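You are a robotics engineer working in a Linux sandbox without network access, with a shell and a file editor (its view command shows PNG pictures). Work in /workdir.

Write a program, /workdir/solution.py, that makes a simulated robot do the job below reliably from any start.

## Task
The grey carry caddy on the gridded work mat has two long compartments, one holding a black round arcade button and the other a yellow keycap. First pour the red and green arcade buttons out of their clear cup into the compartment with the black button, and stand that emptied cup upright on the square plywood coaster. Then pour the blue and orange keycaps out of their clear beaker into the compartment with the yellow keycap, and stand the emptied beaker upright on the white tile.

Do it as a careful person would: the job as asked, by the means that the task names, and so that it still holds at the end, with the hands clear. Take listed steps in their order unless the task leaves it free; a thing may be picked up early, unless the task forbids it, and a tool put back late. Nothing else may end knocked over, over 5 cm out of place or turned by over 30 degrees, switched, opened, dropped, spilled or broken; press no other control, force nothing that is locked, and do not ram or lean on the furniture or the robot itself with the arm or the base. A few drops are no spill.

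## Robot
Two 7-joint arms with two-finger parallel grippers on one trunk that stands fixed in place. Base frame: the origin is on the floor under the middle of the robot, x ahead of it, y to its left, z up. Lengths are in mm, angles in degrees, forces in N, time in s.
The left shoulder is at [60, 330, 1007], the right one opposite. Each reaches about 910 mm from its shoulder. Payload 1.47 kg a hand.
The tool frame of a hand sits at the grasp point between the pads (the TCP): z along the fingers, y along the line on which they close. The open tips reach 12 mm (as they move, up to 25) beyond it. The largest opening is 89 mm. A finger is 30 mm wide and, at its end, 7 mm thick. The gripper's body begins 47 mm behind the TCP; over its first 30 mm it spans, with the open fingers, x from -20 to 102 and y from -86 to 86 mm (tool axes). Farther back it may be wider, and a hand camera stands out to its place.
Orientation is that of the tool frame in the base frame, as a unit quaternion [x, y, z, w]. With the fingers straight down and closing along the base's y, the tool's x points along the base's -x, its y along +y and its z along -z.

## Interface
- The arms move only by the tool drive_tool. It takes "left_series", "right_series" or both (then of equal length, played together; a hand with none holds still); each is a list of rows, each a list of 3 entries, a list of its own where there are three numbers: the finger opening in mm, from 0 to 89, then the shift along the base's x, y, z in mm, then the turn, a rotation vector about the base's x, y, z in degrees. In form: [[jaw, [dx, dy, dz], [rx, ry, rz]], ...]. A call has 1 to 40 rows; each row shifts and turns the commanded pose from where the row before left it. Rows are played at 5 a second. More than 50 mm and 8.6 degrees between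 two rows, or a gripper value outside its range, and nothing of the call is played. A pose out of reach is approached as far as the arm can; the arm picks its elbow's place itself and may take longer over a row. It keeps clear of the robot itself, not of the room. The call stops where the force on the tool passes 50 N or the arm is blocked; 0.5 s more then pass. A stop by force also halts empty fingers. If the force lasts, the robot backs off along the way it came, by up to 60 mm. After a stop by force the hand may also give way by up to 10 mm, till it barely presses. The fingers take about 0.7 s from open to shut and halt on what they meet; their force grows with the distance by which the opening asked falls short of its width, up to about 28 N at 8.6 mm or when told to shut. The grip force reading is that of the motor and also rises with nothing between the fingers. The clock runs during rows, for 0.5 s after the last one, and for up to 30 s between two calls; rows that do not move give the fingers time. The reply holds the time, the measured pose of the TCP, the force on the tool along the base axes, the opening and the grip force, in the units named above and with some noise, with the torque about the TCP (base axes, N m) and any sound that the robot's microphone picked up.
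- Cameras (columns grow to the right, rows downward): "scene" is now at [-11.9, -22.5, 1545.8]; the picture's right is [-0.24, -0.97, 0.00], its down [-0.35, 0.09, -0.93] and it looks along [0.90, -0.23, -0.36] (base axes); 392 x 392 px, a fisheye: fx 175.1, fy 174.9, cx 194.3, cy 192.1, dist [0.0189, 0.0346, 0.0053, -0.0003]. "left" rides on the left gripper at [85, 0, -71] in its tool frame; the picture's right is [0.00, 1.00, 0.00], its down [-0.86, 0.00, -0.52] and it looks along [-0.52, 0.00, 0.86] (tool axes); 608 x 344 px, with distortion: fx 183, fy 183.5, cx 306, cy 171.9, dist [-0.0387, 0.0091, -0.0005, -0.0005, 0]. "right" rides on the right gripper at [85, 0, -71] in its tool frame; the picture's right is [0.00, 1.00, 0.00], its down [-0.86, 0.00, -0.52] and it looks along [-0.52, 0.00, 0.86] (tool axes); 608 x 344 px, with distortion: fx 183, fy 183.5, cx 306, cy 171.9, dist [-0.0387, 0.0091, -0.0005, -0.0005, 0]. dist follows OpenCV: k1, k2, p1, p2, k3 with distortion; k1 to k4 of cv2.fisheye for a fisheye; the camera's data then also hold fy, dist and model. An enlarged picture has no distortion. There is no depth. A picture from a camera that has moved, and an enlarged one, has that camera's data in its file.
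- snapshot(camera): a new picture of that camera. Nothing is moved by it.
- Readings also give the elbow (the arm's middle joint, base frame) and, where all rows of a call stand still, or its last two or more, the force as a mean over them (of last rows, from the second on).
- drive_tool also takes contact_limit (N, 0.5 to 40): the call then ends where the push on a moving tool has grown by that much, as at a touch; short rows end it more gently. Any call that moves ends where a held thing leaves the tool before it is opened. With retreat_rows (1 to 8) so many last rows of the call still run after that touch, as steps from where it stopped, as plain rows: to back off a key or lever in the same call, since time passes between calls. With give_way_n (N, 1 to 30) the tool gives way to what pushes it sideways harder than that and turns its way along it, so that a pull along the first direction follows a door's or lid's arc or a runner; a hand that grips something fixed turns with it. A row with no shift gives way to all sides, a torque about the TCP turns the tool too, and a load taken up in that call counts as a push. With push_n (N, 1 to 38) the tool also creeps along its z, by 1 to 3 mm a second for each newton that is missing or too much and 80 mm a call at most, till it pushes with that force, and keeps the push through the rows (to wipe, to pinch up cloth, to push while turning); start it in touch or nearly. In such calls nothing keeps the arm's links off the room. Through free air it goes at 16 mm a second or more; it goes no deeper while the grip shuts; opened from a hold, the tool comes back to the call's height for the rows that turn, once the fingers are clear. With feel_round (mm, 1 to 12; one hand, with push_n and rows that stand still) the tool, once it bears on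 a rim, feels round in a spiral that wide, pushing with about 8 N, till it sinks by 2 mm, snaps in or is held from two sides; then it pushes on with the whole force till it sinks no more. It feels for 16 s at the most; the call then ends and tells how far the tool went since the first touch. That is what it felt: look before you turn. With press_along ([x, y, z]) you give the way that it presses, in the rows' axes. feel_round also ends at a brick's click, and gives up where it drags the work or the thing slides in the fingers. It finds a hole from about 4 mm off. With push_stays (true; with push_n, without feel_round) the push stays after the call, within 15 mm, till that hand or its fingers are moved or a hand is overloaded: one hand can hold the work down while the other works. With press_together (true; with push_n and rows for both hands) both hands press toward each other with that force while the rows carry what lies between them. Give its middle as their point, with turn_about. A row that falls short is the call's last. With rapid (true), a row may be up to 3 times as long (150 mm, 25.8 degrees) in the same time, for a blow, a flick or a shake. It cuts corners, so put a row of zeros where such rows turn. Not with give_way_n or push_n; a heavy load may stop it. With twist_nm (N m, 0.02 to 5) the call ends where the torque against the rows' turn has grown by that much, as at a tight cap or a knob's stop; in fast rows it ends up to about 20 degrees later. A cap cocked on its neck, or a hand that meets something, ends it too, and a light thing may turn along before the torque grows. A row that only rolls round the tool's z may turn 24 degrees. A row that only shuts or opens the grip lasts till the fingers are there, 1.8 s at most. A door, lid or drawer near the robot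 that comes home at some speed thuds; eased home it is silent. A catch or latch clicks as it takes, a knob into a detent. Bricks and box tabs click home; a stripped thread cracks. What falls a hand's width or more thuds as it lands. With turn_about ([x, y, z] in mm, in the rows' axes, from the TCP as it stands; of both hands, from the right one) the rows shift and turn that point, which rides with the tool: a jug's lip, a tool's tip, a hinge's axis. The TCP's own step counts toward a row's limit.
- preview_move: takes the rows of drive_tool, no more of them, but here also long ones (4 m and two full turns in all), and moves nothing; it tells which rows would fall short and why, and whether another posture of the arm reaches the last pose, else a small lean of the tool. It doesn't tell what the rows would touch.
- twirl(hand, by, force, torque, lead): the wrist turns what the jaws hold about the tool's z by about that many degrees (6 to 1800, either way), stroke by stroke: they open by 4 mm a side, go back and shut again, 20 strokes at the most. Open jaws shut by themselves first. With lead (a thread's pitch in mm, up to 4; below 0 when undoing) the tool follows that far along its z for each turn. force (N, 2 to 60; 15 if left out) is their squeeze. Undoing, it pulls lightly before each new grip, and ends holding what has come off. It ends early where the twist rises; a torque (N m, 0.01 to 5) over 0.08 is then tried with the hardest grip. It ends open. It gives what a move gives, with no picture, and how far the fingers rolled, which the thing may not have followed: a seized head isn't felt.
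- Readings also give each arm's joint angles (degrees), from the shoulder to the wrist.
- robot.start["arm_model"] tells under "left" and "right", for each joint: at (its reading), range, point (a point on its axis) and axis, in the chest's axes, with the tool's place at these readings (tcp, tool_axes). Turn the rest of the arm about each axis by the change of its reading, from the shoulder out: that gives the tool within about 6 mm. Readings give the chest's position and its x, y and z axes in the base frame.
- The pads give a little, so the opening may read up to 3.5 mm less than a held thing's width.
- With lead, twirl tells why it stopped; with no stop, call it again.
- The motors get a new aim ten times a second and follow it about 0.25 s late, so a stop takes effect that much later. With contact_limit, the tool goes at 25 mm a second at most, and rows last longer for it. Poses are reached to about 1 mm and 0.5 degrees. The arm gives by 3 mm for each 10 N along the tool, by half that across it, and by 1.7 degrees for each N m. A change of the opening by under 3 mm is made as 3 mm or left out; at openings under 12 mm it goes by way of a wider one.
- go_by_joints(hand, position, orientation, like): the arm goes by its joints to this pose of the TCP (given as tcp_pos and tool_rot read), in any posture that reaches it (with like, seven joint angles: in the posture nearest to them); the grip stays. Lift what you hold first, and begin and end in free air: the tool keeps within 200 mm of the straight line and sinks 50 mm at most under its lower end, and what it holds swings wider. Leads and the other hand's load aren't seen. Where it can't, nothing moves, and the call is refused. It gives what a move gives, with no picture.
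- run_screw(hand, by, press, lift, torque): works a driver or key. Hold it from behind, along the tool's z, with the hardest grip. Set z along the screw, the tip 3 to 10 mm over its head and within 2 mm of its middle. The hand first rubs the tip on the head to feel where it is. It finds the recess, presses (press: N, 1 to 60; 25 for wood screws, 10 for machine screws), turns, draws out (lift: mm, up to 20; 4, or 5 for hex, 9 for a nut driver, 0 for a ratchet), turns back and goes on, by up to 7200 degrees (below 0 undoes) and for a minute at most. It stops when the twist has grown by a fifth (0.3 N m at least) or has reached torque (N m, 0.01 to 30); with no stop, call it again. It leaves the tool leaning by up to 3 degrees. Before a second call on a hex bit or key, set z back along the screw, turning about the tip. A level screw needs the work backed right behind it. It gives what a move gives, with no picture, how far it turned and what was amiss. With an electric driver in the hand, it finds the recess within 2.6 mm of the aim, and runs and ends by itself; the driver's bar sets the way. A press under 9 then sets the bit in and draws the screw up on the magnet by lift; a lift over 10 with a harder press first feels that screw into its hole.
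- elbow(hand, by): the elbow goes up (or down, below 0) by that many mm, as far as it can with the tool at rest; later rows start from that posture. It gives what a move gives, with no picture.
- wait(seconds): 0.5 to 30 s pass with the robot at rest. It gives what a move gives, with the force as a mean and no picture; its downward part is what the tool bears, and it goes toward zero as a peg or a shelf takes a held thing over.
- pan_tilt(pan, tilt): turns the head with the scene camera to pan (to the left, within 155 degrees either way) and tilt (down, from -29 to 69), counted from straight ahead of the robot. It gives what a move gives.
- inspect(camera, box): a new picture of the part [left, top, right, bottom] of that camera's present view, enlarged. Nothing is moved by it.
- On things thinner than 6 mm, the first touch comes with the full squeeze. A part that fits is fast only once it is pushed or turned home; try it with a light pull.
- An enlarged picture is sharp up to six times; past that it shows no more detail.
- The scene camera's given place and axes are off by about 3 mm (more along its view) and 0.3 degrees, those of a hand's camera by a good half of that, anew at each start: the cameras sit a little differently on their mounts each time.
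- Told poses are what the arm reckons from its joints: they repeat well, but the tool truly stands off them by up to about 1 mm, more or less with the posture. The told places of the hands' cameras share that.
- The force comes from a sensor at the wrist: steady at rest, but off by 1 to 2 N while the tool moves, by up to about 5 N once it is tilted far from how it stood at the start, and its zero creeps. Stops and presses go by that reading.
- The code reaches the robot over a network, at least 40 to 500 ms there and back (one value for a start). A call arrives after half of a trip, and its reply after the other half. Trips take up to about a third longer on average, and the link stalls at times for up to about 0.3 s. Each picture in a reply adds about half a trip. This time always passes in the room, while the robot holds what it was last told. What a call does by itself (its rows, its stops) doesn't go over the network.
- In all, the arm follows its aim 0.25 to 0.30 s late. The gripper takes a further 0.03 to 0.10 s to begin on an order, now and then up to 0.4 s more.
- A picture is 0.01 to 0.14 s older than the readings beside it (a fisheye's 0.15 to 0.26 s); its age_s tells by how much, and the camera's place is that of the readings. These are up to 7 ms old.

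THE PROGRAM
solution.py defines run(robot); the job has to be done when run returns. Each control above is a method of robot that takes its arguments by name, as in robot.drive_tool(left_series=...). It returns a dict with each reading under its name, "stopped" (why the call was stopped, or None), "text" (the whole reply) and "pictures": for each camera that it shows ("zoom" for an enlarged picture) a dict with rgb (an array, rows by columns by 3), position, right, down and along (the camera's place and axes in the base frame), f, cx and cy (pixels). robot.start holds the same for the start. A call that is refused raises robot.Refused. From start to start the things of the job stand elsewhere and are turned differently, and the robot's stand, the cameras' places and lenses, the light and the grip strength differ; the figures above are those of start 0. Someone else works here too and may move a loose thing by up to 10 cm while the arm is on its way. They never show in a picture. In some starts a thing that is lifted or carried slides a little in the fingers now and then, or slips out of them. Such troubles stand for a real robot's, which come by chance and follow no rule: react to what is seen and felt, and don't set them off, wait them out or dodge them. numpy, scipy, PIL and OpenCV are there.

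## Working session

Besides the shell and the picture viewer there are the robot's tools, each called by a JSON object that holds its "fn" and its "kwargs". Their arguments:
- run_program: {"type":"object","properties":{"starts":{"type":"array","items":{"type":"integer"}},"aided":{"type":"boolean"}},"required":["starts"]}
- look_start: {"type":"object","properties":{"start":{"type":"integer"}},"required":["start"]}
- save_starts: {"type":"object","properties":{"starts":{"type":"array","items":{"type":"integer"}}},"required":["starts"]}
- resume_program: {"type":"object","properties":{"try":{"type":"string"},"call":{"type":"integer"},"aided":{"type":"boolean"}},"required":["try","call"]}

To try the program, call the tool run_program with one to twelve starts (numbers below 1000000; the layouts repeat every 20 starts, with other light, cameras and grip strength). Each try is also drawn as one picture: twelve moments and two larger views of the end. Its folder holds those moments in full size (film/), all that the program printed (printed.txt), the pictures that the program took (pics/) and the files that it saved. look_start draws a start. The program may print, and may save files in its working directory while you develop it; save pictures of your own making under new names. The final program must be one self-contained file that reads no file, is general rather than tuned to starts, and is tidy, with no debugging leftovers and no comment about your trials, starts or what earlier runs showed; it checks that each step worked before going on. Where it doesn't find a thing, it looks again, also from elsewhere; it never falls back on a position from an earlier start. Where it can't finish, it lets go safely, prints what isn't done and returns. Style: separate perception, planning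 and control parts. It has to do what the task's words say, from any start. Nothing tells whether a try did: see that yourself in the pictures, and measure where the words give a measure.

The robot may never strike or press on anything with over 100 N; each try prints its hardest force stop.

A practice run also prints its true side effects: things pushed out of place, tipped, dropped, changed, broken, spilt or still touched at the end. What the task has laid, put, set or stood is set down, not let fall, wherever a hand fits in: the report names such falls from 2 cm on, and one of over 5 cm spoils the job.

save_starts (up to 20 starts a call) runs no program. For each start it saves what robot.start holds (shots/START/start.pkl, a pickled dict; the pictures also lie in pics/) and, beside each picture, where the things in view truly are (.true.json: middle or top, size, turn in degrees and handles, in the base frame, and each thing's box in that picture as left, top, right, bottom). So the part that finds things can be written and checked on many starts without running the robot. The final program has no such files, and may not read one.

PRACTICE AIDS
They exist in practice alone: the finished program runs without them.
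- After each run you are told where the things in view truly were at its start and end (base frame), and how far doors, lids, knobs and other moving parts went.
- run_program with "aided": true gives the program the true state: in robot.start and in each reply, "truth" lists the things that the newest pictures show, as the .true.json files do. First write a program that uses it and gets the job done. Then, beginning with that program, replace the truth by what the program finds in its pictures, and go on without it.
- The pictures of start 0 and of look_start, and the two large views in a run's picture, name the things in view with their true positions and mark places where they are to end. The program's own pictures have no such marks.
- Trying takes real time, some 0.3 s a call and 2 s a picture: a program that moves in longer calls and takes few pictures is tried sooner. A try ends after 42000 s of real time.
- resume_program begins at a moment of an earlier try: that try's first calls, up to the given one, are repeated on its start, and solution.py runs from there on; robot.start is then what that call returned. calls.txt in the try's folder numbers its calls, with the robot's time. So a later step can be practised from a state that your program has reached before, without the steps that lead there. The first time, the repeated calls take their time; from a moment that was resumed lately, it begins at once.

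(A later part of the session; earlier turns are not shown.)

```bash
cd /workdir && ls && wc -l src/*.py && cat build.sh && cat src/a_head.py
```

```text
__pycache__
build.sh
data.py
devlib.py
harness.py
margins.py
mont.py
pics
runs
shots
showlog.py
sl.sh
solution.py
solution_final_v2.py.txt
src
src_v1
src_v2
start0
sub.py
view
  120 src/a_head.py
  407 src/b_see.py
  312 src/c_plan.py
  513 src/d_control.py
   25 src/fault_a.py
   29 src/fault_b.py
   21 src/fault_c.py
   17 src/stub.py
   45 src/z_dev.py
 1489 total
#!/bin/bash
# build.sh dev|final [fault file]
cd /workdir
case $1 in
 dev) cat src/a_head.py src/b_see.py src/c_plan.py src/d_control.py src/z_dev.py $2 > solution.py;;
 final) cat src/a_head.py src/b_see.py src/c_plan.py src/d_control.py | grep -v '^ *DEBUG\[' > solution.py;;
esac
python3 -c "import solution"
"""Pour two clear vessels into their compartments of a caddy and stand each on its pad.

The file has four parts: the things of the job, perception (pictures to places),
planning (places to paths) and control (driving the robot and checking each step).
Lengths are in mm and angles in degrees, in the base frame unless said otherwise.
"""

import itertools
from collections import namedtuple

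import cv2
import numpy as np
from scipy.spatial.transform import Rotation

# ======================================================================================
# The things of the job, and common geometry
# ======================================================================================

Vessel = namedtuple("Vessel", "name height rim foot width piece_height contents")
Pad = namedtuple("Pad", "name side thickness colour")
Task = namedtuple("Task", "vessel marker pad")

CUP = Vessel("cup", 85.0, 37.0, 28.0, 73.5, 20.0, ("red", "green"))
BEAKER = Vessel("beaker", 95.0, 34.5, 33.0, 69.0, 11.0, ("blue", "orange"))
COASTER = Pad("coaster", 90.0, 5.0, "wood")
TILE = Pad("tile", 100.0, 7.0, "white")
TASKS = (Task(CUP, "black", COASTER), Task(BEAKER, "yellow", TILE))

UP = np.array([0.0, 0.0, 1.0])
Pose = namedtuple("Pose", "p R")


def unit(vector):
    return vector / np.linalg.norm(vector, axis=-1, keepdims=True)


def heading(azimuth):
    """The level direction that lies `azimuth` to the left of straight ahead."""
    return np.array([np.cos(np.radians(azimuth)), np.sin(np.radians(azimuth)), 0.0])


def turn_matrix(rotation_vector):
    return Rotation.from_rotvec(rotation_vector, degrees=True).as_matrix()


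def turn_between(first, second):
    """The rotation vector that takes one orientation to another."""
    return Rotation.from_matrix(second @ first.T).as_rotvec(degrees=True)


def shifted(pose, shift):
    return Pose(pose.p + shift, pose.R)


def at_height(pose, z):
    return Pose(np.array([pose.p[0], pose.p[1], z]), pose.R)


def between(first, second, share):
    """The pose that lies a share of the way from one pose to another."""
    return Pose(first.p + share * (second.p - first.p), turn_matrix(share * turn_between(first.R, second.R)) @ first.R)


def level_gap(first, second):
    return float(np.linalg.norm(np.asarray(first)[:2] - np.asarray(second)[:2]))


class Caddy:
    """The caddy's place and shape. Its own x runs along the divider, its z up from its base."""

    HALF_LENGTH, HALF_WIDTH, CORNER, BEAD = 176.0, 126.0, 36.0, 4.0
    FLOOR, RIM, TOP = 4.0, 118.0, 210.0
    HANDLE_HALF_LENGTH, DIVIDER_HALF_WIDTH = 100.0, 6.0

    def __init__(self, centre, yaw):
        self.centre = np.asarray(centre, float)
        self.yaw = (yaw + 90.0) % 180.0 - 90.0
        self.axes = turn_matrix(self.yaw * UP)

    def to_base(self, points):
        return self.centre + np.asarray(points, float) @ self.axes.T

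    def to_own(self, points):
        return (points - self.centre) @ self.axes

    def shift_from(self, other):
        """How far its ends lie from those of a caddy at another place."""
        ends = np.outer((-1.0, 1.0), (self.HALF_LENGTH, 0.0, 0.0))
        return np.linalg.norm(self.to_base(ends) - other.to_base(ends), axis=1).max()

    @classmethod
    def beyond_rim(cls, own):
        """Level distance from the rim's middle line, below zero on its inner side."""
        over = np.abs(own[..., :2]) - (cls.HALF_LENGTH - cls.CORNER, cls.HALF_WIDTH - cls.CORNER)
        outside = np.linalg.norm(np.maximum(over, 0.0), axis=-1)
        return outside + np.minimum(over.max(axis=-1), 0.0) - cls.CORNER

    def distance(self, points):
        """Distance of points from the caddy's walls and divider."""
        own = self.to_own(points)
        x, y, z = np.abs(own[..., 0]), np.abs(own[..., 1]), own[..., 2]
        wall = np.hypot(np.maximum(np.abs(self.beyond_rim(own)) - self.BEAD, 0.0), np.maximum(z - self.RIM, 0.0))
        slope = (self.TOP - self.RIM) / (self.HALF_LENGTH - self.HANDLE_HALF_LENGTH)
        off_slope = (z - self.RIM + slope * (x - self.HALF_LENGTH)) / np.hypot(1.0, slope)
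        off_plate = np.maximum(np.maximum(off_slope, z - self.TOP), x - self.HALF_LENGTH)
        divider = np.hypot(np.maximum(y - self.DIVIDER_HALF_WIDTH, 0.0), np.maximum(off_plate, 0.0))
        return np.minimum(wall, divider)


def vessel_rings(vessel, count=16, levels=(0.0, 0.33, 0.66, 1.0)):
    """Points on the vessel's wall, about the middle of its foot with z along its axis."""
    angle = np.linspace(0.0, 2 * np.pi, count, endpoint=False)
    rings = []
    for level in levels:
        radius = vessel.foot + level * (vessel.rim - vessel.foot)
        rings.append(np.column_stack([radius * np.cos(angle), radius * np.sin(angle),
                                      np.full(count, level * vessel.height)]))
    return np.vstack(rings)
```

```bash
cd /workdir && sed -n 1,420p src/b_see.py
```

```text
# ======================================================================================
# Perception
# ======================================================================================

REACH_LOW, REACH_HIGH = np.array([300.0, -800.0]), np.array([1100.0, 800.0])
FINGER_ROW, PALM_ROW = 0.57, 0.86   # shares of a hand camera's picture above the fingers and above the palm


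def lattice(*ranges):
    return np.stack(np.meshgrid(*ranges, indexing="ij"), axis=-1).reshape(-1, len(ranges))


def span(reach, step):
    return np.arange(-reach, reach + step / 2, step)


def ramp(values, start, width):
    return np.clip((values - start) / width, 0.0, 1.0)


def blurred(image, sigma):
    return cv2.GaussianBlur(image, (0, 0), sigma)


def slopes(image):
    """An image's derivatives along its columns and along its rows."""
    return cv2.Sobel(image, cv2.CV_32F, 1, 0, scale=0.125), cv2.Sobel(image, cv2.CV_32F, 0, 1, scale=0.125)


def white_balanced(rgb):
    """The picture with its greyish parts made grey."""
    low, high = rgb.min(axis=2), rgb.max(axis=2)
    greyish = rgb[(low > 0.8 * high) & (low > 60.0) & (high < 245.0)]
    if len(greyish) < 500:
        return rgb
    return rgb / np.median(greyish / greyish.mean(axis=1, keepdims=True), axis=0)


class View:
    """A picture together with the camera that took it."""

    def __init__(self, picture, on_hand=False):
        self.rgb = white_balanced(np.asarray(picture["rgb"], np.float32))
        self.eye = np.array(picture["position"], float)
        self.axes = np.column_stack([picture["right"], picture["down"], picture["along"]])
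        self.focal = np.array([picture["f"], picture.get("fy", picture["f"])])
        self.middle = np.array([picture["cx"], picture["cy"]])
        self.distortion = picture.get("dist", [0.0] * 5)
        rows = np.linspace(0.0, 1.0, len(self.rgb))[:, None] * np.full(self.rgb.shape[1], on_hand)
        self.free, self.off_palm = (rows < FINGER_ROW).astype(np.float32), (rows < PALM_ROW).astype(np.float32)
        self.shade = np.log(self.rgb.mean(axis=2) + 12.0)

    def project(self, points):
        """Pixels (column, row) of points; those out of sight land far outside the picture."""
        own = (points - self.eye) @ self.axes
        depth = np.maximum(own[..., 2], 1e-3)
        x, y = own[..., 0] / depth, own[..., 1] / depth
        square = np.minimum(x * x + y * y, 6.0)
        k1, k2, p1, p2, k3 = self.distortion
        gain = 1.0 + square * (k1 + square * (k2 + square * k3))
        bent = np.stack([x * gain + 2 * p1 * x * y + p2 * (square + 2 * x * x),
                         y * gain + 2 * p2 * x * y + p1 * (square + 2 * y * y)], axis=-1)
        return np.where(square[..., None] < 6.0, bent * self.focal + self.middle, -1000.0).astype(np.float32)

    def box(self, points):
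        """The part of the picture that holds the points."""
        pixels, size = self.project(points), self.rgb.shape[1::-1]
        return np.clip([pixels.min(axis=0), pixels.max(axis=0)], 0, size).astype(int).ravel().tolist()


def sampled(image, pixels):
    """An image's values at a table of pixels, zero outside it."""
    return cv2.remap(image, pixels, None, cv2.INTER_LINEAR, borderMode=cv2.BORDER_CONSTANT)


class Grid:
    """Level points at even spacing: x grows with the row and y with the column."""

    def __init__(self, z, step, near=None, reach=0.0):
        low, high = (REACH_LOW, REACH_HIGH) if near is None else (near[:2] - reach, near[:2] + reach)
        x, y = np.meshgrid(*(np.arange(low[k], high[k] + step / 2, step) for k in (0, 1)), indexing="ij")
        self.step, self.points = step, np.stack([x, y, np.full_like(x, z)], axis=-1)

    def seen_from_above(self, view, image):
        """An image of the view, redrawn on the grid, and where it is valid."""
        pixels = view.project(self.points)
        valid = cv2.erode((sampled(view.free, pixels) > 0.999).astype(np.float32), np.ones((5, 5), np.uint8))
        return cv2.remap(image, pixels, None, cv2.INTER_LINEAR, borderMode=cv2.BORDER_REPLICATE), valid

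    def along_outline(self, image, offsets, weights=1.0):
        """For each grid point, the weighted mean of the image at the given level offsets from it."""
        half = int(np.abs(offsets).max() / self.step) + 1
        kernel = np.zeros((2 * half + 1, 2 * half + 1), np.float32)
        np.add.at(kernel, tuple(np.rint(offsets[:, :2] / self.step).astype(int).T + half), weights / len(offsets))
        return cv2.filter2D(image, -1, kernel, borderType=cv2.BORDER_CONSTANT)

    def best(self, scores):
        """The place and the value of the highest score."""
        return self.points[np.unravel_index(scores.argmax(), scores.shape)], float(scores.max())


# ---- the bench


def fine_pattern(grid, view):
    shade, valid = grid.seen_from_above(view, blurred(view.shade, grid.step / 5.0))
    detail = blurred(shade, 0.8) - blurred(shade, 2.5)
    return valid * detail / np.sqrt(blurred(detail * detail, 5.0) + 4e-4)


def find_table(pairs):
    """The height of the bench: the level on which the two views of each pair show the same pattern."""
    def agreement(z, step):
        grid = Grid(z, step)
        return sum((fine_pattern(grid, first) * fine_pattern(grid, second)).mean() for first, second in pairs)

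    rough = max(np.arange(600.0, 1000.0, 8.0), key=lambda z: agreement(z, 5.0))
    return float(max(rough + span(8.0, 1.0), key=lambda z: agreement(z, 2.5)))


# ---- the caddy


def rim_outline():
    """Points of the caddy's rim in its own axes, and the outward direction at each."""
    angle = np.linspace(0.0, 2 * np.pi, 32, endpoint=False) + np.pi / 32
    corner_out = np.column_stack([np.cos(angle), np.sin(angle)])
    straight = np.array([Caddy.HALF_LENGTH, Caddy.HALF_WIDTH]) - Caddy.CORNER
    points, outward = [np.sign(corner_out) * straight + Caddy.CORNER * corner_out], [corner_out]
    for out in np.array([[1.0, 0.0], [-1.0, 0.0], [0.0, 1.0], [0.0, -1.0]]):
        way = np.abs(out[::-1])
        along = np.arange(-straight @ way, straight @ way, 5.0)
        points.append(out * (straight + Caddy.CORNER) + along[:, None] * way)
        outward.append(np.tile(out, (len(along), 1)))
    return np.vstack(points), np.vstack(outward)


def turned(points, yaw):
    return points @ turn_matrix(yaw * UP)[:2, :2].T


def bright_lines(grid, view):
    """Narrow bright lines on the grid, as the cosine and sine of twice the direction across them."""
    shade, valid = grid.seen_from_above(view, view.shade)
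    along_y, along_x = slopes(blurred(shade, 3.5 / grid.step))
    (xy, xx), yy = slopes(along_x), slopes(along_y)[0]
    lines = np.stack([yy - xx, -2 * xy]) * (4.0 / grid.step) ** 2
    return valid * (xx + yy < 0) * lines / (np.linalg.norm(lines, axis=0) + 0.03)


def match_rim(views, grid, yaws):
    lines = np.mean([bright_lines(grid, view) for view in views], axis=0, dtype=np.float32)
    cosines, sines = (blurred(part, 0.7) for part in lines)
    points, outward = rim_outline()
    matches = []
    for yaw in yaws:
        offsets, (x, y) = turned(points, yaw), turned(outward, yaw).T
        scores = grid.along_outline(cosines, offsets, x * x - y * y) + grid.along_outline(sines, offsets, 2 * x * y)
        matches.append(grid.best(scores) + (yaw,))
    return max(matches, key=lambda match: match[1])


def find_caddy(views, table):
    """The caddy, found by the bright bead of its rim; None if it is not seen."""
    z = table + Caddy.RIM - 2.0
    centre, _, yaw = match_rim(views, Grid(z, 4.0), np.arange(-90.0, 90.0, 3.0))
    centre, score, yaw = match_rim(views, Grid(z, 2.0, centre, 240.0), yaw + np.arange(-2.0, 2.1, 0.5))
    DEBUG['score'] = score
    return Caddy((centre[0], centre[1], table), yaw) if score > 0.15 else None


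# ---- the pads


def pad_evidence(grid, view, pad):
    """On the grid: the direction in which it turns brighter, and how much it has the pad's colour."""
    rgb, valid = grid.seen_from_above(view, view.rgb)
    along_y, along_x = slopes(blurred(np.log(rgb[..., 0] + 12.0), 0.8))
    rise = np.stack([along_x, along_y])
    warmth = (rgb[..., 0] - rgb[..., 2]) / (rgb[..., 0] + 20.0)
    warm = ramp(warmth, 0.1, 0.1)
    colour = ramp(rgb[..., 0], 90.0, 40.0) * (warm if pad.colour == "wood" else 1.0 - warm)
    return valid * rise / (np.linalg.norm(rise, axis=0) + 0.08), valid * colour


def match_pad(view, pad, caddy, grid, yaws):
    """The best place, score and yaw. The clearest side is left out, so that a mere edge or corner counts little."""
    rise, colour = pad_evidence(grid, view, pad)
    inside = cv2.blur(colour, (int(0.6 * pad.side / grid.step) | 1,) * 2)
    weight = (0.2 + 0.8 * inside) * (Caddy.beyond_rim(caddy.to_own(grid.points)) > 0.0)
    edge = pad.side * lattice((0.5,), span(0.46, 0.04))
    matches = []
    for yaw in yaws:
        sides = np.array([grid.along_outline(np.tensordot(-heading(out)[:2], rise, 1), turned(edge, out))
                          for out in yaw + np.arange(0.0, 360.0, 90.0)])
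        edges = (sides.sum(axis=0) - sides.max(axis=0)) / 3
        matches.append(grid.best(edges * weight) + (yaw,))
    return max(matches, key=lambda match: match[1])


def find_pad(views, pad, caddy, near=None):
    """The middle of a pad's top, found as a bright square of its size and colour; None if it is not seen."""
    z, found = caddy.centre[2] + pad.thickness, []
    for view in views:
        centre, _, yaw = match_pad(view, pad, caddy, Grid(z, 4.0, near, 200.0), np.arange(0.0, 90.0, 5.0))
        found.append(match_pad(view, pad, caddy, Grid(z, 1.5, centre, pad.side), yaw + span(4.0, 1.0)))
    centre, score, _ = max(found, key=lambda match: match[1])
    DEBUG['score'] = [round(f[1], 2) for f in found]
    expected = near is not None and level_gap(centre, near) < 25.0
    return centre if score > (0.2 if expected else 0.45) else None


# ---- the loose pieces

Colour = namedtuple("Colour", "hue spread saturation")
COLOURS = {"red": Colour(358.0, 16.0, 0.11), "green": Colour(128.0, 38.0, 0.09), "blue": Colour(230.0, 18.0, 0.27),
           "orange": Colour(16.0, 11.0, 0.36), "yellow": Colour(48.0, 12.0, 0.3)}


def colour_share(view, colour):
    """For each pixel, from 0 to 1: how clearly it has the colour."""
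    hue, saturation, value = cv2.split(cv2.cvtColor(blurred(view.rgb, 0.7), cv2.COLOR_RGB2HSV))
    nearness = 1.0 - np.abs((hue - colour.hue + 180.0) % 360.0 - 180.0) / colour.spread
    return ramp(nearness, -0.2, 0.4) * ramp(saturation, colour.saturation, 0.1) * ramp(value, 35.0, 25.0)


def contents_evidence(view, vessel, grid):
    """For each of the vessel's pieces and each place of its foot, from 0 to 1: how clearly the piece shows in it."""
    size = int(2 * (vessel.foot - 6.0) / grid.step) | 1
    disc = cv2.getStructuringElement(cv2.MORPH_ELLIPSE, (size, size))
    pixels = view.project(grid.points + vessel.piece_height * UP)
    evidence = []
    for colour in vessel.contents:
        share = sampled(colour_share(view, COLOURS[colour]) * view.free, pixels)
        spots = blurred(share, 4.0 / grid.step) - 1.5 * blurred(share, 22.0 / grid.step)
        evidence.append(cv2.dilate(np.clip(spots / 0.3, 0.0, 1.0), disc).ravel())
    return evidence


# ---- the vessels


def edge_field(view, sigma):
    """Edge strength from 0 to 1, as the cosine and sine of twice the direction across the edge."""
    across, down = slopes(blurred(np.log(view.rgb + 30.0), 0.6))
    xx, yy, xy = (blurred(product.mean(axis=2), sigma) for product in (across * across, down * down, across * down))
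    energy = xx + yy + 1e-9
    strength = np.sqrt(energy) / (np.sqrt(energy) + 0.025)
    return np.stack([xx - yy, 2 * xy], axis=-1) * (view.off_palm * strength / energy)[..., None]


def vessel_outline(vessel, feet, axes, eye):
    """Points and directions of the lines that a vessel shows to an eye: its flanks, rim and foot."""
    feet, axes = np.broadcast_arrays(feet[:, None], axes[:, None])
    eye_height = np.sum((eye - feet) * axes, axis=-1, keepdims=True)
    sideways = eye - feet - eye_height * axes
    front = unit(sideways)
    beside = np.cross(axes, front)
    flare = (vessel.rim - vessel.foot) / vessel.height
    cos = np.clip((vessel.foot + flare * eye_height) / np.linalg.norm(sideways, axis=-1, keepdims=True), -1.0, 1.0)
    heights = np.linspace(0.06, 0.94, 14)[:, None] * vessel.height
    lines = []
    for side in (-1.0, 1.0):
        out = cos * front + side * np.sqrt(1.0 - cos * cos) * beside
        lines.append((feet + heights * axes + (vessel.foot + flare * heights) * out, axes + flare * out))
    for height, radius, angle in ((vessel.height, vessel.rim, np.linspace(-np.pi, np.pi, 28, endpoint=False)),
                                  (0.5, vessel.foot, np.linspace(-1.1, 1.1, 16)),
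                                  (3.0, vessel.foot - 2.0, np.pi + np.linspace(-1.1, 1.1, 10))):
        cos, sin = np.cos(angle)[:, None], np.sin(angle)[:, None]
        lines.append((feet + height * axes + radius * (cos * front + sin * beside), cos * beside - sin * front))
    lines = [np.broadcast_arrays(*line) for line in lines]
    return tuple(np.concatenate(part, axis=1) for part in zip(*lines))


def outline_scores(view, field, vessel, feet, axes=UP[None], foot_stress=0.0):
    """For each pose of the vessel: how well the picture's edges follow its outline, with a stress on the foot's end."""
    points, directions = vessel_outline(vessel, feet, axes, view.eye)
    pixels = view.project(points)
    x, y = np.moveaxis(view.project(points + 0.5 * directions) - pixels, -1, 0)
    edges = sampled(field, pixels)
    follows = ((y * y - x * x) * edges[..., 0] - 2 * x * y * edges[..., 1]) / (x * x + y * y + 1e-9)
    levels = (points[0] - feet[0]) @ axes[0] / vessel.height
    return np.average(follows, axis=1, weights=1.0 + foot_stress * (1.0 - 2.0 * levels))


def fit_standing(views, vessel, feet, preference=0.0):
    """The foot, at or near one of the given ones, whose outline fits the views best, and its score in each."""
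    def scores(places, sigma):
        return np.array([outline_scores(view, edge_field(view, sigma), vessel, places) for view in views])

    rough = feet[np.argmax(scores(feet, 1.5).mean(axis=0) + preference)]
    nearby = rough + lattice(span(8.0, 1.0), span(8.0, 1.0), span(4.0, 2.0))
    fine = scores(nearby, 0.8)
    best = fine.mean(axis=0).argmax()
    return nearby[best], fine[:, best]


def find_filled(views, vessel, table, near=None):
    """The middle of a standing vessel's foot, by the pieces in it and its outline; None if it is not seen."""
    grid = Grid(table, 3.0, near, 150.0)
    feet = grid.points.reshape(-1, 3)
    pieces = np.array([contents_evidence(view, vessel, grid) for view in views])
    together = np.sqrt((pieces.mean(axis=0) + 0.02).prod(axis=0))
    likely = np.argsort(-together)[:600]
    foot, outline = fit_standing(views, vessel, feet[likely], 0.5 * together[likely])
    shown = pieces[..., np.linalg.norm(feet - foot, axis=1) < 12.0].max(axis=(0, 2)) > 0.4
    DEBUG['score'] = (round(float(pieces[..., np.linalg.norm(feet - foot, axis=1) < 12.0].max(axis=(0, 2)).min()), 2), round(float(outline.max()), 2))
    seen = (shown.all() and outline.max() > 0.2) or (shown.any() and near is not None and outline.max() > 0.33)
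    return np.append(foot[:2], table) if seen else None


def find_standing(views, vessel, near, reach):
    """The middle of a standing vessel's foot, by its outline alone; None if it is not seen within the reach."""
    foot, outline = fit_standing(views, vessel, Grid(near[2], 3.0, near, reach).points.reshape(-1, 3))
    DEBUG['score'] = (1.0, round(float(outline.mean()), 2)); DEBUG['each'] = outline.round(2)
    return foot if outline.mean() > 0.32 else None


def find_lying(views, vessel, caddy, near, reach):
    """The pose of the foot of a vessel on its side, with x downward; None if it is not seen within the reach.

    Its ends are told apart by the taper, and by the thick foot showing more clearly than the thin rim.
    """
    def best_fit(middles, azimuths, sigma):
        fields, fits = [edge_field(view, sigma) for view in views], []
        for azimuth in azimuths:
            turn = turn_matrix(azimuth * UP) @ turn_matrix((0.0, 90.0 - taper, 0.0))
            feet = middles - vessel.height / 2 * turn[:, 2]
            scores = np.mean([outline_scores(view, field, vessel, feet, turn.T[2:], 0.7)
                              for view, field in zip(views, fields)], axis=0)
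            fits.append((scores.max(), azimuth, middles[scores.argmax()], Pose(feet[scores.argmax()], turn)))
        DEBUG['score'] = (1.0, round(float(max(fits)[0]), 2)); DEBUG['both'] = [round(float(max(f)[0]), 2) for f in (fits[:9], fits[9:])]; DEBUG['az'] = float(max(fits)[1] % 360)
        return max(fits)

    taper = np.degrees(np.arctan((vessel.rim - vessel.foot) / vessel.height))
    points = Grid(caddy.centre[2] + (vessel.rim + vessel.foot) / 2, 5.0, near, reach).points
    beside_caddy = points[Caddy.beyond_rim(caddy.to_own(points)) > 20.0]
    if not len(beside_caddy):
        return None
    _, azimuth, middle, _ = best_fit(beside_caddy, np.arange(0.0, 360.0, 10.0), 1.8)
    score, _, _, pose = best_fit(middle + lattice(span(9.0, 1.5), span(9.0, 1.5), span(4.0, 2.0)),
                                 azimuth + lattice((0.0, 180.0), span(8.0, 2.0)).sum(axis=1), 0.8)
    return pose if score > 0.33 else None


def find_hold(view, vessel, hand, hold):
    """The pose of the held vessel in the tool frame, which changes as it slides and swivels in the fingers."""
    usual = usual_hold(vessel)
    grip = usual.p + (vessel.height - GRIP_DEPTH) * usual.R[:, 2]
    change = np.zeros(4)
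    for sigma, reaches, steps in ((1.5, (27.0, 2.0, 27.0, 20.0), (3.0, 2.0, 3.0, 2.5)),
                                  (0.8, (3.0, 1.0, 3.0, 3.0), (1.0, 1.0, 1.0, 1.0))):
        changes = change + lattice(*map(span, reaches, steps))
        turns = turn_matrix(changes[:, 3:] * (0.0, 1.0, 0.0))
        feet, axes = grip + changes[:, :3] + turns @ (usual.p - grip), turns @ usual.R[:, 2]
        scores = outline_scores(view, edge_field(view, sigma), vessel, hand.p + feet @ hand.R.T, axes @ hand.R.T)
        slide, swivel = np.linalg.norm(feet - hold.p, axis=1), np.linalg.norm(axes - hold.R[:, 2], axis=1)
        best = np.argmax(scores - 0.002 * slide - 0.2 * swivel)
        change = changes[best]
    DEBUG['score'] = round(float(scores[best]), 2); DEBUG['change'] = change
    return Pose(feet[best], turns[best] @ usual.R)


def holds_pieces(view, vessel, load):
    """Whether a piece lies on the bottom of the upright vessel in the hand."""
    wall = vessel_rings(vessel, 24, (0.0, (vessel.piece_height + 8.0) / vessel.height)) * (0.85, 0.85, 1.0)
    pixels = view.project(load.p + wall @ load.R.T)
    bottom = cv2.fillConvexPoly(np.zeros_like(view.free), cv2.convexHull(pixels).astype(np.int32), 1.0)
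    shares = [np.average(colour_share(view, COLOURS[colour]), weights=bottom) for colour in vessel.contents]
    DEBUG['share'] = np.round(shares, 3)
    return max(shares) > 0.012


# ---- what lies in the caddy


def on_floor(view, image, caddy, side):
    """An image of the view, redrawn on a compartment's floor with a pixel for each mm, where that is in sight."""
    own = lattice(span(162.0, 1.0), side * (58.0 + span(52.0, 1.0)), [Caddy.FLOOR + 8.0]).reshape(325, 105, 3)
    eye = caddy.to_own(view.eye)
    at_rim = own + (eye - own) * (Caddy.RIM - own[..., 2:]) / (eye[2] - own[..., 2:])
    in_sight = (Caddy.beyond_rim(at_rim) < -Caddy.BEAD) & (side * at_rim[..., 1] > Caddy.DIVIDER_HALF_WIDTH)
    return sampled(image, view.project(caddy.to_base(own))), in_sight


def piece_evidence(view, caddy, side, colour):
    """From 0 to 1: how clearly a piece of the colour lies in a compartment."""
    if colour == "black":
        shade, in_sight = on_floor(view, view.shade, caddy, side)
        around = cv2.morphologyEx(blurred(shade, 2.0), cv2.MORPH_CLOSE, np.ones((41, 41), np.uint8))
        share = ramp(around - shade, 0.3, 0.3)
    else:
        against_grey = COLOURS[colour]._replace(saturation=0.18)
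        share, in_sight = on_floor(view, colour_share(view, against_grey), caddy, side)
    return float(blurred(share * in_sight, 5.0).max())


def find_black_side(views, caddy):
    """The side (1 or -1) with the black button, the yellow keycap being on the other; None if unclear."""
    def evidence(side, colour):
        return max(piece_evidence(view, caddy, side, colour) for view in views)

    lead = sum(side * (evidence(side, "black") - evidence(side, "yellow")) for side in (1, -1))
    DEBUG['score'] = round(lead, 2)
    return int(np.sign(lead)) if abs(lead) > 0.6 else None
```

```bash
cd /workdir && cat src/c_plan.py
```

```text
# ======================================================================================
# Planning
# ======================================================================================

OPEN = 89.0
GRIP_SLANT = 45.0       # how far the fingers point below level when they hold an upright vessel
GRIP_DEPTH = 25.0       # how far below its rim they hold it
GRIP_REACH = 6.0        # how far beyond the TCP its axis passes
STAND_OFF = 105.0       # length of the straight way in to a grasp
LAST_GAP = 26.0         # height from which a vessel is lowered till it touches
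CAMERA_PLACE = np.array([85.0, 0.0, -71.0])
SIGHT_ANGLE = 17.0      # from the fingers' direction to the middle of the camera's free view
HAND_OFFSETS = (30, 40, 20, 50, 60, 10, 75, 0, -15, 90, -30)
TILTS = (0, 30, 60, 80, 95, 110, 125, 140)
LEAST_GAP = 6.0
RIGHTING_HOLDS = ((45.0, 0.0), (45.0, 180.0), (30.0, 180.0), (15.0, 180.0), (0.0, 180.0))   # slant and roll
RIGHTING_HEIGHT = 70.0


class Arm:
    """Kinematics of one arm, for many postures at once. Joint angles are in radians."""

    def __init__(self, start, side):
        model = start["arm_model"][side]
        chest, origin = np.array(start["chest axes"]).T, np.array(start["chest position"])
        self.inward = 1.0 if side == "right" else -1.0
        self.rest = np.radians(model["at"])
        self.low, self.high = np.radians(model["range"]).T
        self.points = np.array(model["point"]) @ chest.T + origin
        self.axes = unit(np.array(model["axis"]) @ chest.T)
        self.tcp = chest @ model["tcp"] + origin
        self.tool = Rotation.from_matrix(chest @ np.array(model["tool_axes"]).T).as_matrix()

    def azimuth(self, point, offset=0.0):
        """The direction from the shoulder to a point, turned by `offset` toward the robot's middle."""
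        way = np.asarray(point)[:2] - self.points[0, :2]
        return np.degrees(np.arctan2(way[1], way[0])) + self.inward * offset

    def forward(self, joints):
        turn, shift = np.tile(np.eye(3), (len(joints), 1, 1)), np.zeros((len(joints), 3))
        points, axes = [], []
        for point, axis, angle in zip(self.points, self.axes, (joints - self.rest).T):
            points.append(turn @ point + shift)
            axes.append(turn @ axis)
            turn = turn @ Rotation.from_rotvec(angle[:, None] * axis).as_matrix()
            shift = points[-1] - turn @ point
        return turn @ self.tcp + shift, turn @ self.tool, np.stack(points, 1), np.stack(axes, 1)

    def toward(self, joints, places, turns, rounds=2):
        """Least joint motion toward the poses, as the robot's own controller makes it."""
        for _ in range(rounds):
            tcp, tool, points, axes = self.forward(joints)
            twist = Rotation.from_matrix(turns @ tool.transpose(0, 2, 1)).as_rotvec()
            error = np.hstack([(places - tcp) / 300.0, twist])
            columns = np.concatenate([np.cross(axes, tcp[:, None] - points) / 300.0, axes], axis=2)
            normal = columns.transpose(0, 2, 1) @ columns + 1e-4 * np.eye(6)
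            step = (columns @ np.linalg.solve(normal, error[..., None]))[..., 0]
            joints = joints + step * (0.4 / np.maximum(np.abs(step).max(axis=1, keepdims=True), 0.4))
        return joints, np.linalg.norm(error[:, :3], axis=1) * 300.0, points

    def easy_posture(self, pose):
        """Joint angles in degrees for a pose, with the elbow up and the wrist free to roll for pouring."""
        seed = np.radians([[-10.0, 0.0, 5.0, 100.0, 20.0, 70.0, 130.0]])
        return np.degrees(self.toward(seed, pose.p[None], pose.R[None], rounds=30)[0][0])


def hand_balls(opening):
    """Balls (x, y, z, radius) that cover the hand, in the tool frame."""
    half = opening / 2
    balls = [(89, 0, -82, 22), (55, 0, -105, 18)] + [(0, 0, z, 45) for z in (-180, -220, -260)]
    for side in (-1, 1):
        balls += [(x, side * (half + 5), z, 8) for x in (-8, 8) for z in (12, -5, -22)]
        balls += [(0, side * (half + 12), -40, 20), (0, side * (half + 24), -68, 20)]
        balls += [(0, side * 18, z, 38) for z in (-80, -110, -140)]
    return np.array(balls, float)


def usual_hold(vessel, slant=GRIP_SLANT, roll=0.0):
    """The pose of a gripped vessel's foot in the tool frame; a roll of 180 puts the camera on the high side."""
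    upright = (slanted_hand(0.0, slant) @ turn_matrix(roll * UP)).T
    return Pose(GRIP_REACH * UP - (vessel.height - GRIP_DEPTH) * upright[:, 2], upright)


def load_balls(vessel, hold):
    """Balls that cover the hand and the vessel in it."""
    wall = hold.p + vessel_rings(vessel) @ hold.R.T
    return np.vstack([hand_balls(vessel.width), np.column_stack([wall, np.ones(len(wall))])])


def slanted_hand(azimuth, slant):
    """Fingers along the azimuth and slanting down, closing level, with the camera on the low side."""
    ahead, slant = heading(azimuth), np.radians(slant)
    z = np.cos(slant) * ahead - np.sin(slant) * UP
    x = -np.sin(slant) * ahead - np.cos(slant) * UP
    return np.column_stack([x, np.cross(z, x), z])


def azimuth_of(pose):
    return np.degrees(np.arctan2(pose.R[1, 2], pose.R[0, 2]))


def viewing_pose(eye, target, azimuth):
    """The hand's pose that puts its camera at `eye` with `target` clear of the fingers."""
    sight = unit(target - eye)
    ahead = unit(heading(azimuth) - (heading(azimuth) @ sight) * sight)
    cos, sin = np.cos(np.radians(SIGHT_ANGLE)), np.sin(np.radians(SIGHT_ANGLE))
    x, z = -cos * ahead - sin * sight, cos * sight - sin * ahead
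    turn = np.column_stack([x, np.cross(z, x), z])
    return Pose(eye - turn @ CAMERA_PLACE, turn)


def lookout_pose(arm, ahead=0.0, inward=0.0):
    """Where a hand waits (high, out to its own side, with a view of the bench), or a place near that."""
    place = arm.points[0] + (440.0 + ahead, (inward - 50.0) * arm.inward, 195.0)
    return Pose(place, slanted_hand(25.0 * arm.inward, 80.0))


def pose_holding(hold, foot, azimuth, frame=np.eye(3)):
    """The hand's pose that has the vessel's foot at `foot` and its axis along the frame's z, upright by default."""
    turn = frame @ turn_matrix(azimuth * UP) @ hold.R.T
    return Pose(foot - turn @ hold.p, turn)


def hold_of(foot, hand):
    """The hold that a hand's pose gives on a vessel, whose x is taken to lie along the fingers."""
    axis = foot.R[:, 2] @ hand.R
    beside = unit(np.cross(axis, UP))
    return Pose((foot.p - hand.p) @ hand.R, np.column_stack([np.cross(beside, axis), beside, axis]))


def backed_off(pose, distance):
    return shifted(pose, -distance * pose.R[:, 2])


class Scene:
    """What is known of the bench: the obstacles, and the places of the things of the job."""

    def __init__(self):
        self.table = None
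        self.caddy = None
        self.vessels = {}
        self.pads = {}
        self.compartments = {}

    def clearance(self, balls, ignore=None):
        """The least gap from balls (last but one axis) to the caddy and the vessels; for big ones, to the bench too."""
        centres, radii = balls[..., :3], balls[..., 3]
        gap = np.minimum(self.caddy.distance(centres), np.where(radii > 10.0, centres[..., 2] - self.table, np.inf))
        for vessel, foot in self.vessels.items():
            if vessel != ignore:
                beside = np.linalg.norm(centres[..., :2] - foot[:2], axis=-1) - vessel.rim
                above = centres[..., 2] - foot[2] - vessel.height
                gap = np.minimum(gap, np.hypot(np.maximum(beside, 0.0), np.maximum(above, 0.0)))
        return (gap - radii).min(axis=-1)


def placed_balls(balls, places, turns):
    centres = places[..., None, :] + np.einsum("...ij,kj->...ki", turns, balls[:, :3])
    return np.concatenate([centres, np.broadcast_to(balls[:, 3:], centres.shape[:-1] + (1,))], axis=-1)


def fine_steps(paths, step=20.0, turn_step=6.0):
    """Paths with equally many poses, cut into small steps: arrays of places and of turns."""
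    places = np.array([[pose.p for pose in path] for path in paths])
    turns = np.array([[pose.R for pose in path] for path in paths])
    fine_places, fine_turns = [], []
    for k in range(places.shape[1] - 1):
        shift = places[:, k + 1] - places[:, k]
        twist = Rotation.from_matrix(turns[:, k + 1] @ turns[:, k].transpose(0, 2, 1)).as_rotvec(degrees=True)
        size = max(np.linalg.norm(shift, axis=1).max() / step, np.linalg.norm(twist, axis=1).max() / turn_step)
        for share in np.linspace(0.0, 1.0, int(size) + 2)[1:]:
            fine_places.append(places[:, k] + share * shift)
            fine_turns.append(turn_matrix(share * twist) @ turns[:, k])
    return np.stack(fine_places, 1), np.stack(fine_turns, 1)


class Planner:
    """Rehearses paths for one hand from its present pose, and ranks them."""

    def __init__(self, arm, scene, pose, joints, balls):
        self.arm, self.scene, self.pose, self.balls = arm, scene, pose, balls
        self.joints = np.radians(joints)

    def rank(self, paths, costs=0.0, ignore=None):
        """The paths that keep clear of things, the easiest for the arm first."""
        places, turns = fine_steps([[self.pose] + path for path in paths])
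        gaps = self.scene.clearance(placed_balls(self.balls, places, turns), ignore)
        gap_now = self.scene.clearance(placed_balls(self.balls, *self.pose), ignore)
        joints, track, miss = np.tile(self.joints, (len(paths), 1)), [], 0.0
        for k in range(places.shape[1]):
            joints, error, points = self.arm.toward(joints, places[:, k], turns[:, k])
            forearm = points[:, 4, None] + np.linspace(0.0, 0.6, 4)[:, None] * (points[:, 3] - points[:, 4])[:, None]
            forearm = np.concatenate([forearm, np.full(forearm.shape[:2] + (1,), 55.0)], axis=-1)
            gaps[:, k] = np.minimum(gaps[:, k], self.scene.clearance(forearm))
            track.append(joints)
            miss = np.maximum(miss, error)
        track = np.stack(track, 1)
        room = np.degrees(np.minimum(track - self.arm.low, self.arm.high - track)).min(axis=1)
        moves = np.degrees(np.abs(np.diff(track, axis=1)))
        gap = gaps.min(axis=1)
        costs = (costs + 0.004 * moves.sum(axis=(1, 2)) + 0.05 * moves.max(axis=(1, 2), initial=0.0)
                 + 0.04 * (np.maximum(20.0 - room, 0.0) ** 2).sum(axis=1) + np.maximum(miss - 6.0, 0.0)
                 + 0.02 * np.maximum(24.0 - gap, 0.0) ** 2)
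        return [paths[k] for k in np.argsort(costs) if gap[k] >= min(LEAST_GAP, gap_now - 1.0)]

    def routes(self, goals, costs, tails=None, ignore=None, descents=(1.0,)):
        """Ranked paths to any of the goals, each followed by its tail.

        They go straight, or over the top and down at one of the given shares of the way, rather early than late.
        """
        paths, totals = [], []
        for goal, cost, tail in zip(goals, costs, tails or itertools.repeat([])):
            paths.append([between(self.pose, goal, share) for share in (0.25, 0.5, 0.75)] + [goal] + tail)
            totals.append(cost + 3.0 * np.mean(descents))
            for rise, share in itertools.product((150.0, 230.0, 310.0), descents):
                z, edge = max(self.scene.table + rise, self.pose.p[2], goal.p[2]), between(self.pose, goal, share)
                paths.append([at_height(self.pose, z), at_height(edge, z), at_height(edge, goal.p[2]), goal] + tail)
                totals.append(cost + 3.0 * share + 0.3 + rise / 400.0)
        return self.rank(paths, np.array(totals), ignore)

    def to_view(self, eyes, target, offsets):
        """Paths to a pose whose camera looks at the target from one of the given places."""
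        choices = list(itertools.product(eyes, offsets))
        goals = [viewing_pose(eye, target, self.arm.azimuth(target, offset)) for eye, offset in choices]
        return self.routes(goals, 0.05 * np.arange(len(goals)))

    def to_close_view(self, target, elevation, offset):
        """Paths to a pose that looks down at a point from close by, from about the given direction."""
        steep = np.radians(elevation)
        aheads = [heading(self.arm.azimuth(target, offset + more)) for more in (0.0, -15.0, 15.0)]
        eyes = [target + 270.0 * (np.sin(steep) * UP - np.cos(steep) * ahead) for ahead in aheads]
        return self.to_view(eyes, target, offset + np.array([0.0, -15.0, 15.0, -30.0, 30.0]))

    def to_compartment_view(self, side, along):
        """Paths to a pose that sees a compartment's floor from over the given place along it."""
        caddy = self.scene.caddy
        eyes = [caddy.to_base((along, side * 70.0, height)) for height in (400.0, 360.0)]
        return self.to_view(eyes, caddy.to_base((-20.0, side * 62.0, Caddy.FLOOR)), (180, 165, 195, 150, 210))

    def to_grasp(self, vessel):
        """Paths that end with the stand-off pose and the grasp."""
        foot, hold = self.scene.vessels[vessel], usual_hold(vessel)
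        grasps = [pose_holding(hold, foot, self.arm.azimuth(foot, offset)) for offset in HAND_OFFSETS]
        return self.routes([backed_off(grasp, STAND_OFF) for grasp in grasps], 0.15 * np.arange(len(grasps)),
                           [[grasp] for grasp in grasps], ignore=vessel)

    def to_lying_grasp(self, vessel, lying, spot):
        """Paths that end with the stand-off pose, the grasp, a lifted pose and one with the vessel upright."""
        goals, costs, tails = [], [], []
        for (slant, roll), spin, offset in itertools.product(RIGHTING_HOLDS, span(18.0, 9.0), (30.0, -10.0, 70.0)):
            hold = usual_hold(vessel, slant, roll)
            grasp = pose_holding(hold, lying.p, spin, lying.R)
            upright = pose_holding(hold, spot + RIGHTING_HEIGHT * UP, self.arm.azimuth(spot, offset))
            goals.append(backed_off(grasp, STAND_OFF))
            costs.append(0.1 * abs(spin) + 0.03 * (GRIP_SLANT - slant))
            tails.append([grasp, shifted(grasp, 60.0 * UP), upright])
        return self.routes(goals, costs, tails, ignore=vessel)

    def to_upright(self, hold, spot):
        """Paths that turn the vessel upright, high over the spot."""
        azimuths = [self.arm.azimuth(spot, offset) for offset in HAND_OFFSETS]
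        goals = [pose_holding(hold, spot + RIGHTING_HEIGHT * UP, azimuth) for azimuth in azimuths]
        return self.routes(goals, 0.05 * np.arange(len(goals)))

    def to_set_down(self, hold, spot):
        """Paths that keep the vessel low where they can, and end with a pose just over the spot and one on it."""
        stands = [pose_holding(hold, spot, self.arm.azimuth(spot, offset)) for offset in HAND_OFFSETS]
        released = np.array([min(self.scene.clearance(placed_balls(hand_balls(OPEN), *backed_off(stand, way)))
                                 for way in (0.0, 35.0, 70.0)) for stand in stands])
        costs = 0.15 * np.arange(len(stands)) + 0.02 * np.maximum(24.0 - released, 0.0) ** 2
        return self.routes([shifted(stand, LAST_GAP * UP) for stand in stands], costs, [[stand] for stand in stands],
                           descents=(0.3, 0.45, 0.6, 0.8, 1.0))

    def pour_poses(self, vessel, hold, side, tilts, along, swing, grip_side, last_spin):
        """Poses that tip the vessel over a compartment, its mouth toward the robot, as low as is safe.

        `along` is the lip's place along the compartment, `swing` turns the mouth toward the
        outer wall, and the hand rolls round the vessel's axis so that it stays above it.
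        """
        caddy = self.scene.caddy
        mouth = -heading(caddy.yaw - side * swing)
        beside = np.cross(mouth, UP) * grip_side
        lip = caddy.to_base((along, side * (70.0 + 0.25 * swing), Caddy.RIM))
        spins = np.interp(tilts, (0, 60, 95, 125), (135, 90, 40 + last_spin / 2, last_spin))
        lifts = np.arange(-5.0, 220.0, 5.0)
        poses, heights = [], []
        for tilt, spin in zip(np.radians(tilts), np.radians(spins)):
            axis = np.sin(tilt) * mouth + np.cos(tilt) * UP
            top = np.sin(tilt) * UP - np.cos(tilt) * mouth
            to_hand = np.cos(spin) * top + np.sin(spin) * beside
            turn = np.column_stack([-to_hand, np.cross(axis, -to_hand), axis]) @ hold.R.T
            place = lip + vessel.rim * top - vessel.height * axis - turn @ hold.p
            gaps = self.scene.clearance(placed_balls(self.balls, place + lifts[:, None] * UP, turn))
            foot_low = (vessel.height * axis[2] - (vessel.rim - vessel.foot) * top[2]) - lifts
            too_near = np.flatnonzero((gaps < 16.0) | (foot_low > -25.0 * axis[2]))
            lift = lifts[min(too_near[-1] + 1, len(lifts) - 1)] if len(too_near) else lifts[0]
            poses.append(Pose(place + lift * UP, turn))
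            heights.append(lift)
        return poses, heights

    def to_pour(self, vessel, hold, side, last_tilt):
        """Paths that rise, go over the compartment on the given side and end with one pose for each tilt."""
        paths, costs, tilts = [], [], [tilt for tilt in TILTS if tilt <= last_tilt]
        for choice in itertools.product((-70.0, -35.0, 0.0), (0.0, 10.0, 20.0, 30.0),
                                        {side, -self.arm.inward}, (20.0, 35.0, 50.0)):
            poses, heights = self.pour_poses(vessel, hold, side, tilts, *choice)
            z = max(poses[0].p[2], self.pose.p[2])
            paths.append([at_height(self.pose, z), at_height(poses[0], z)] + poses)
            costs.append(0.05 * np.mean(heights[3:]) + 0.03 * choice[1] + 0.004 * abs(choice[0] + 35.0))
        return self.rank(paths, np.array(costs))
```

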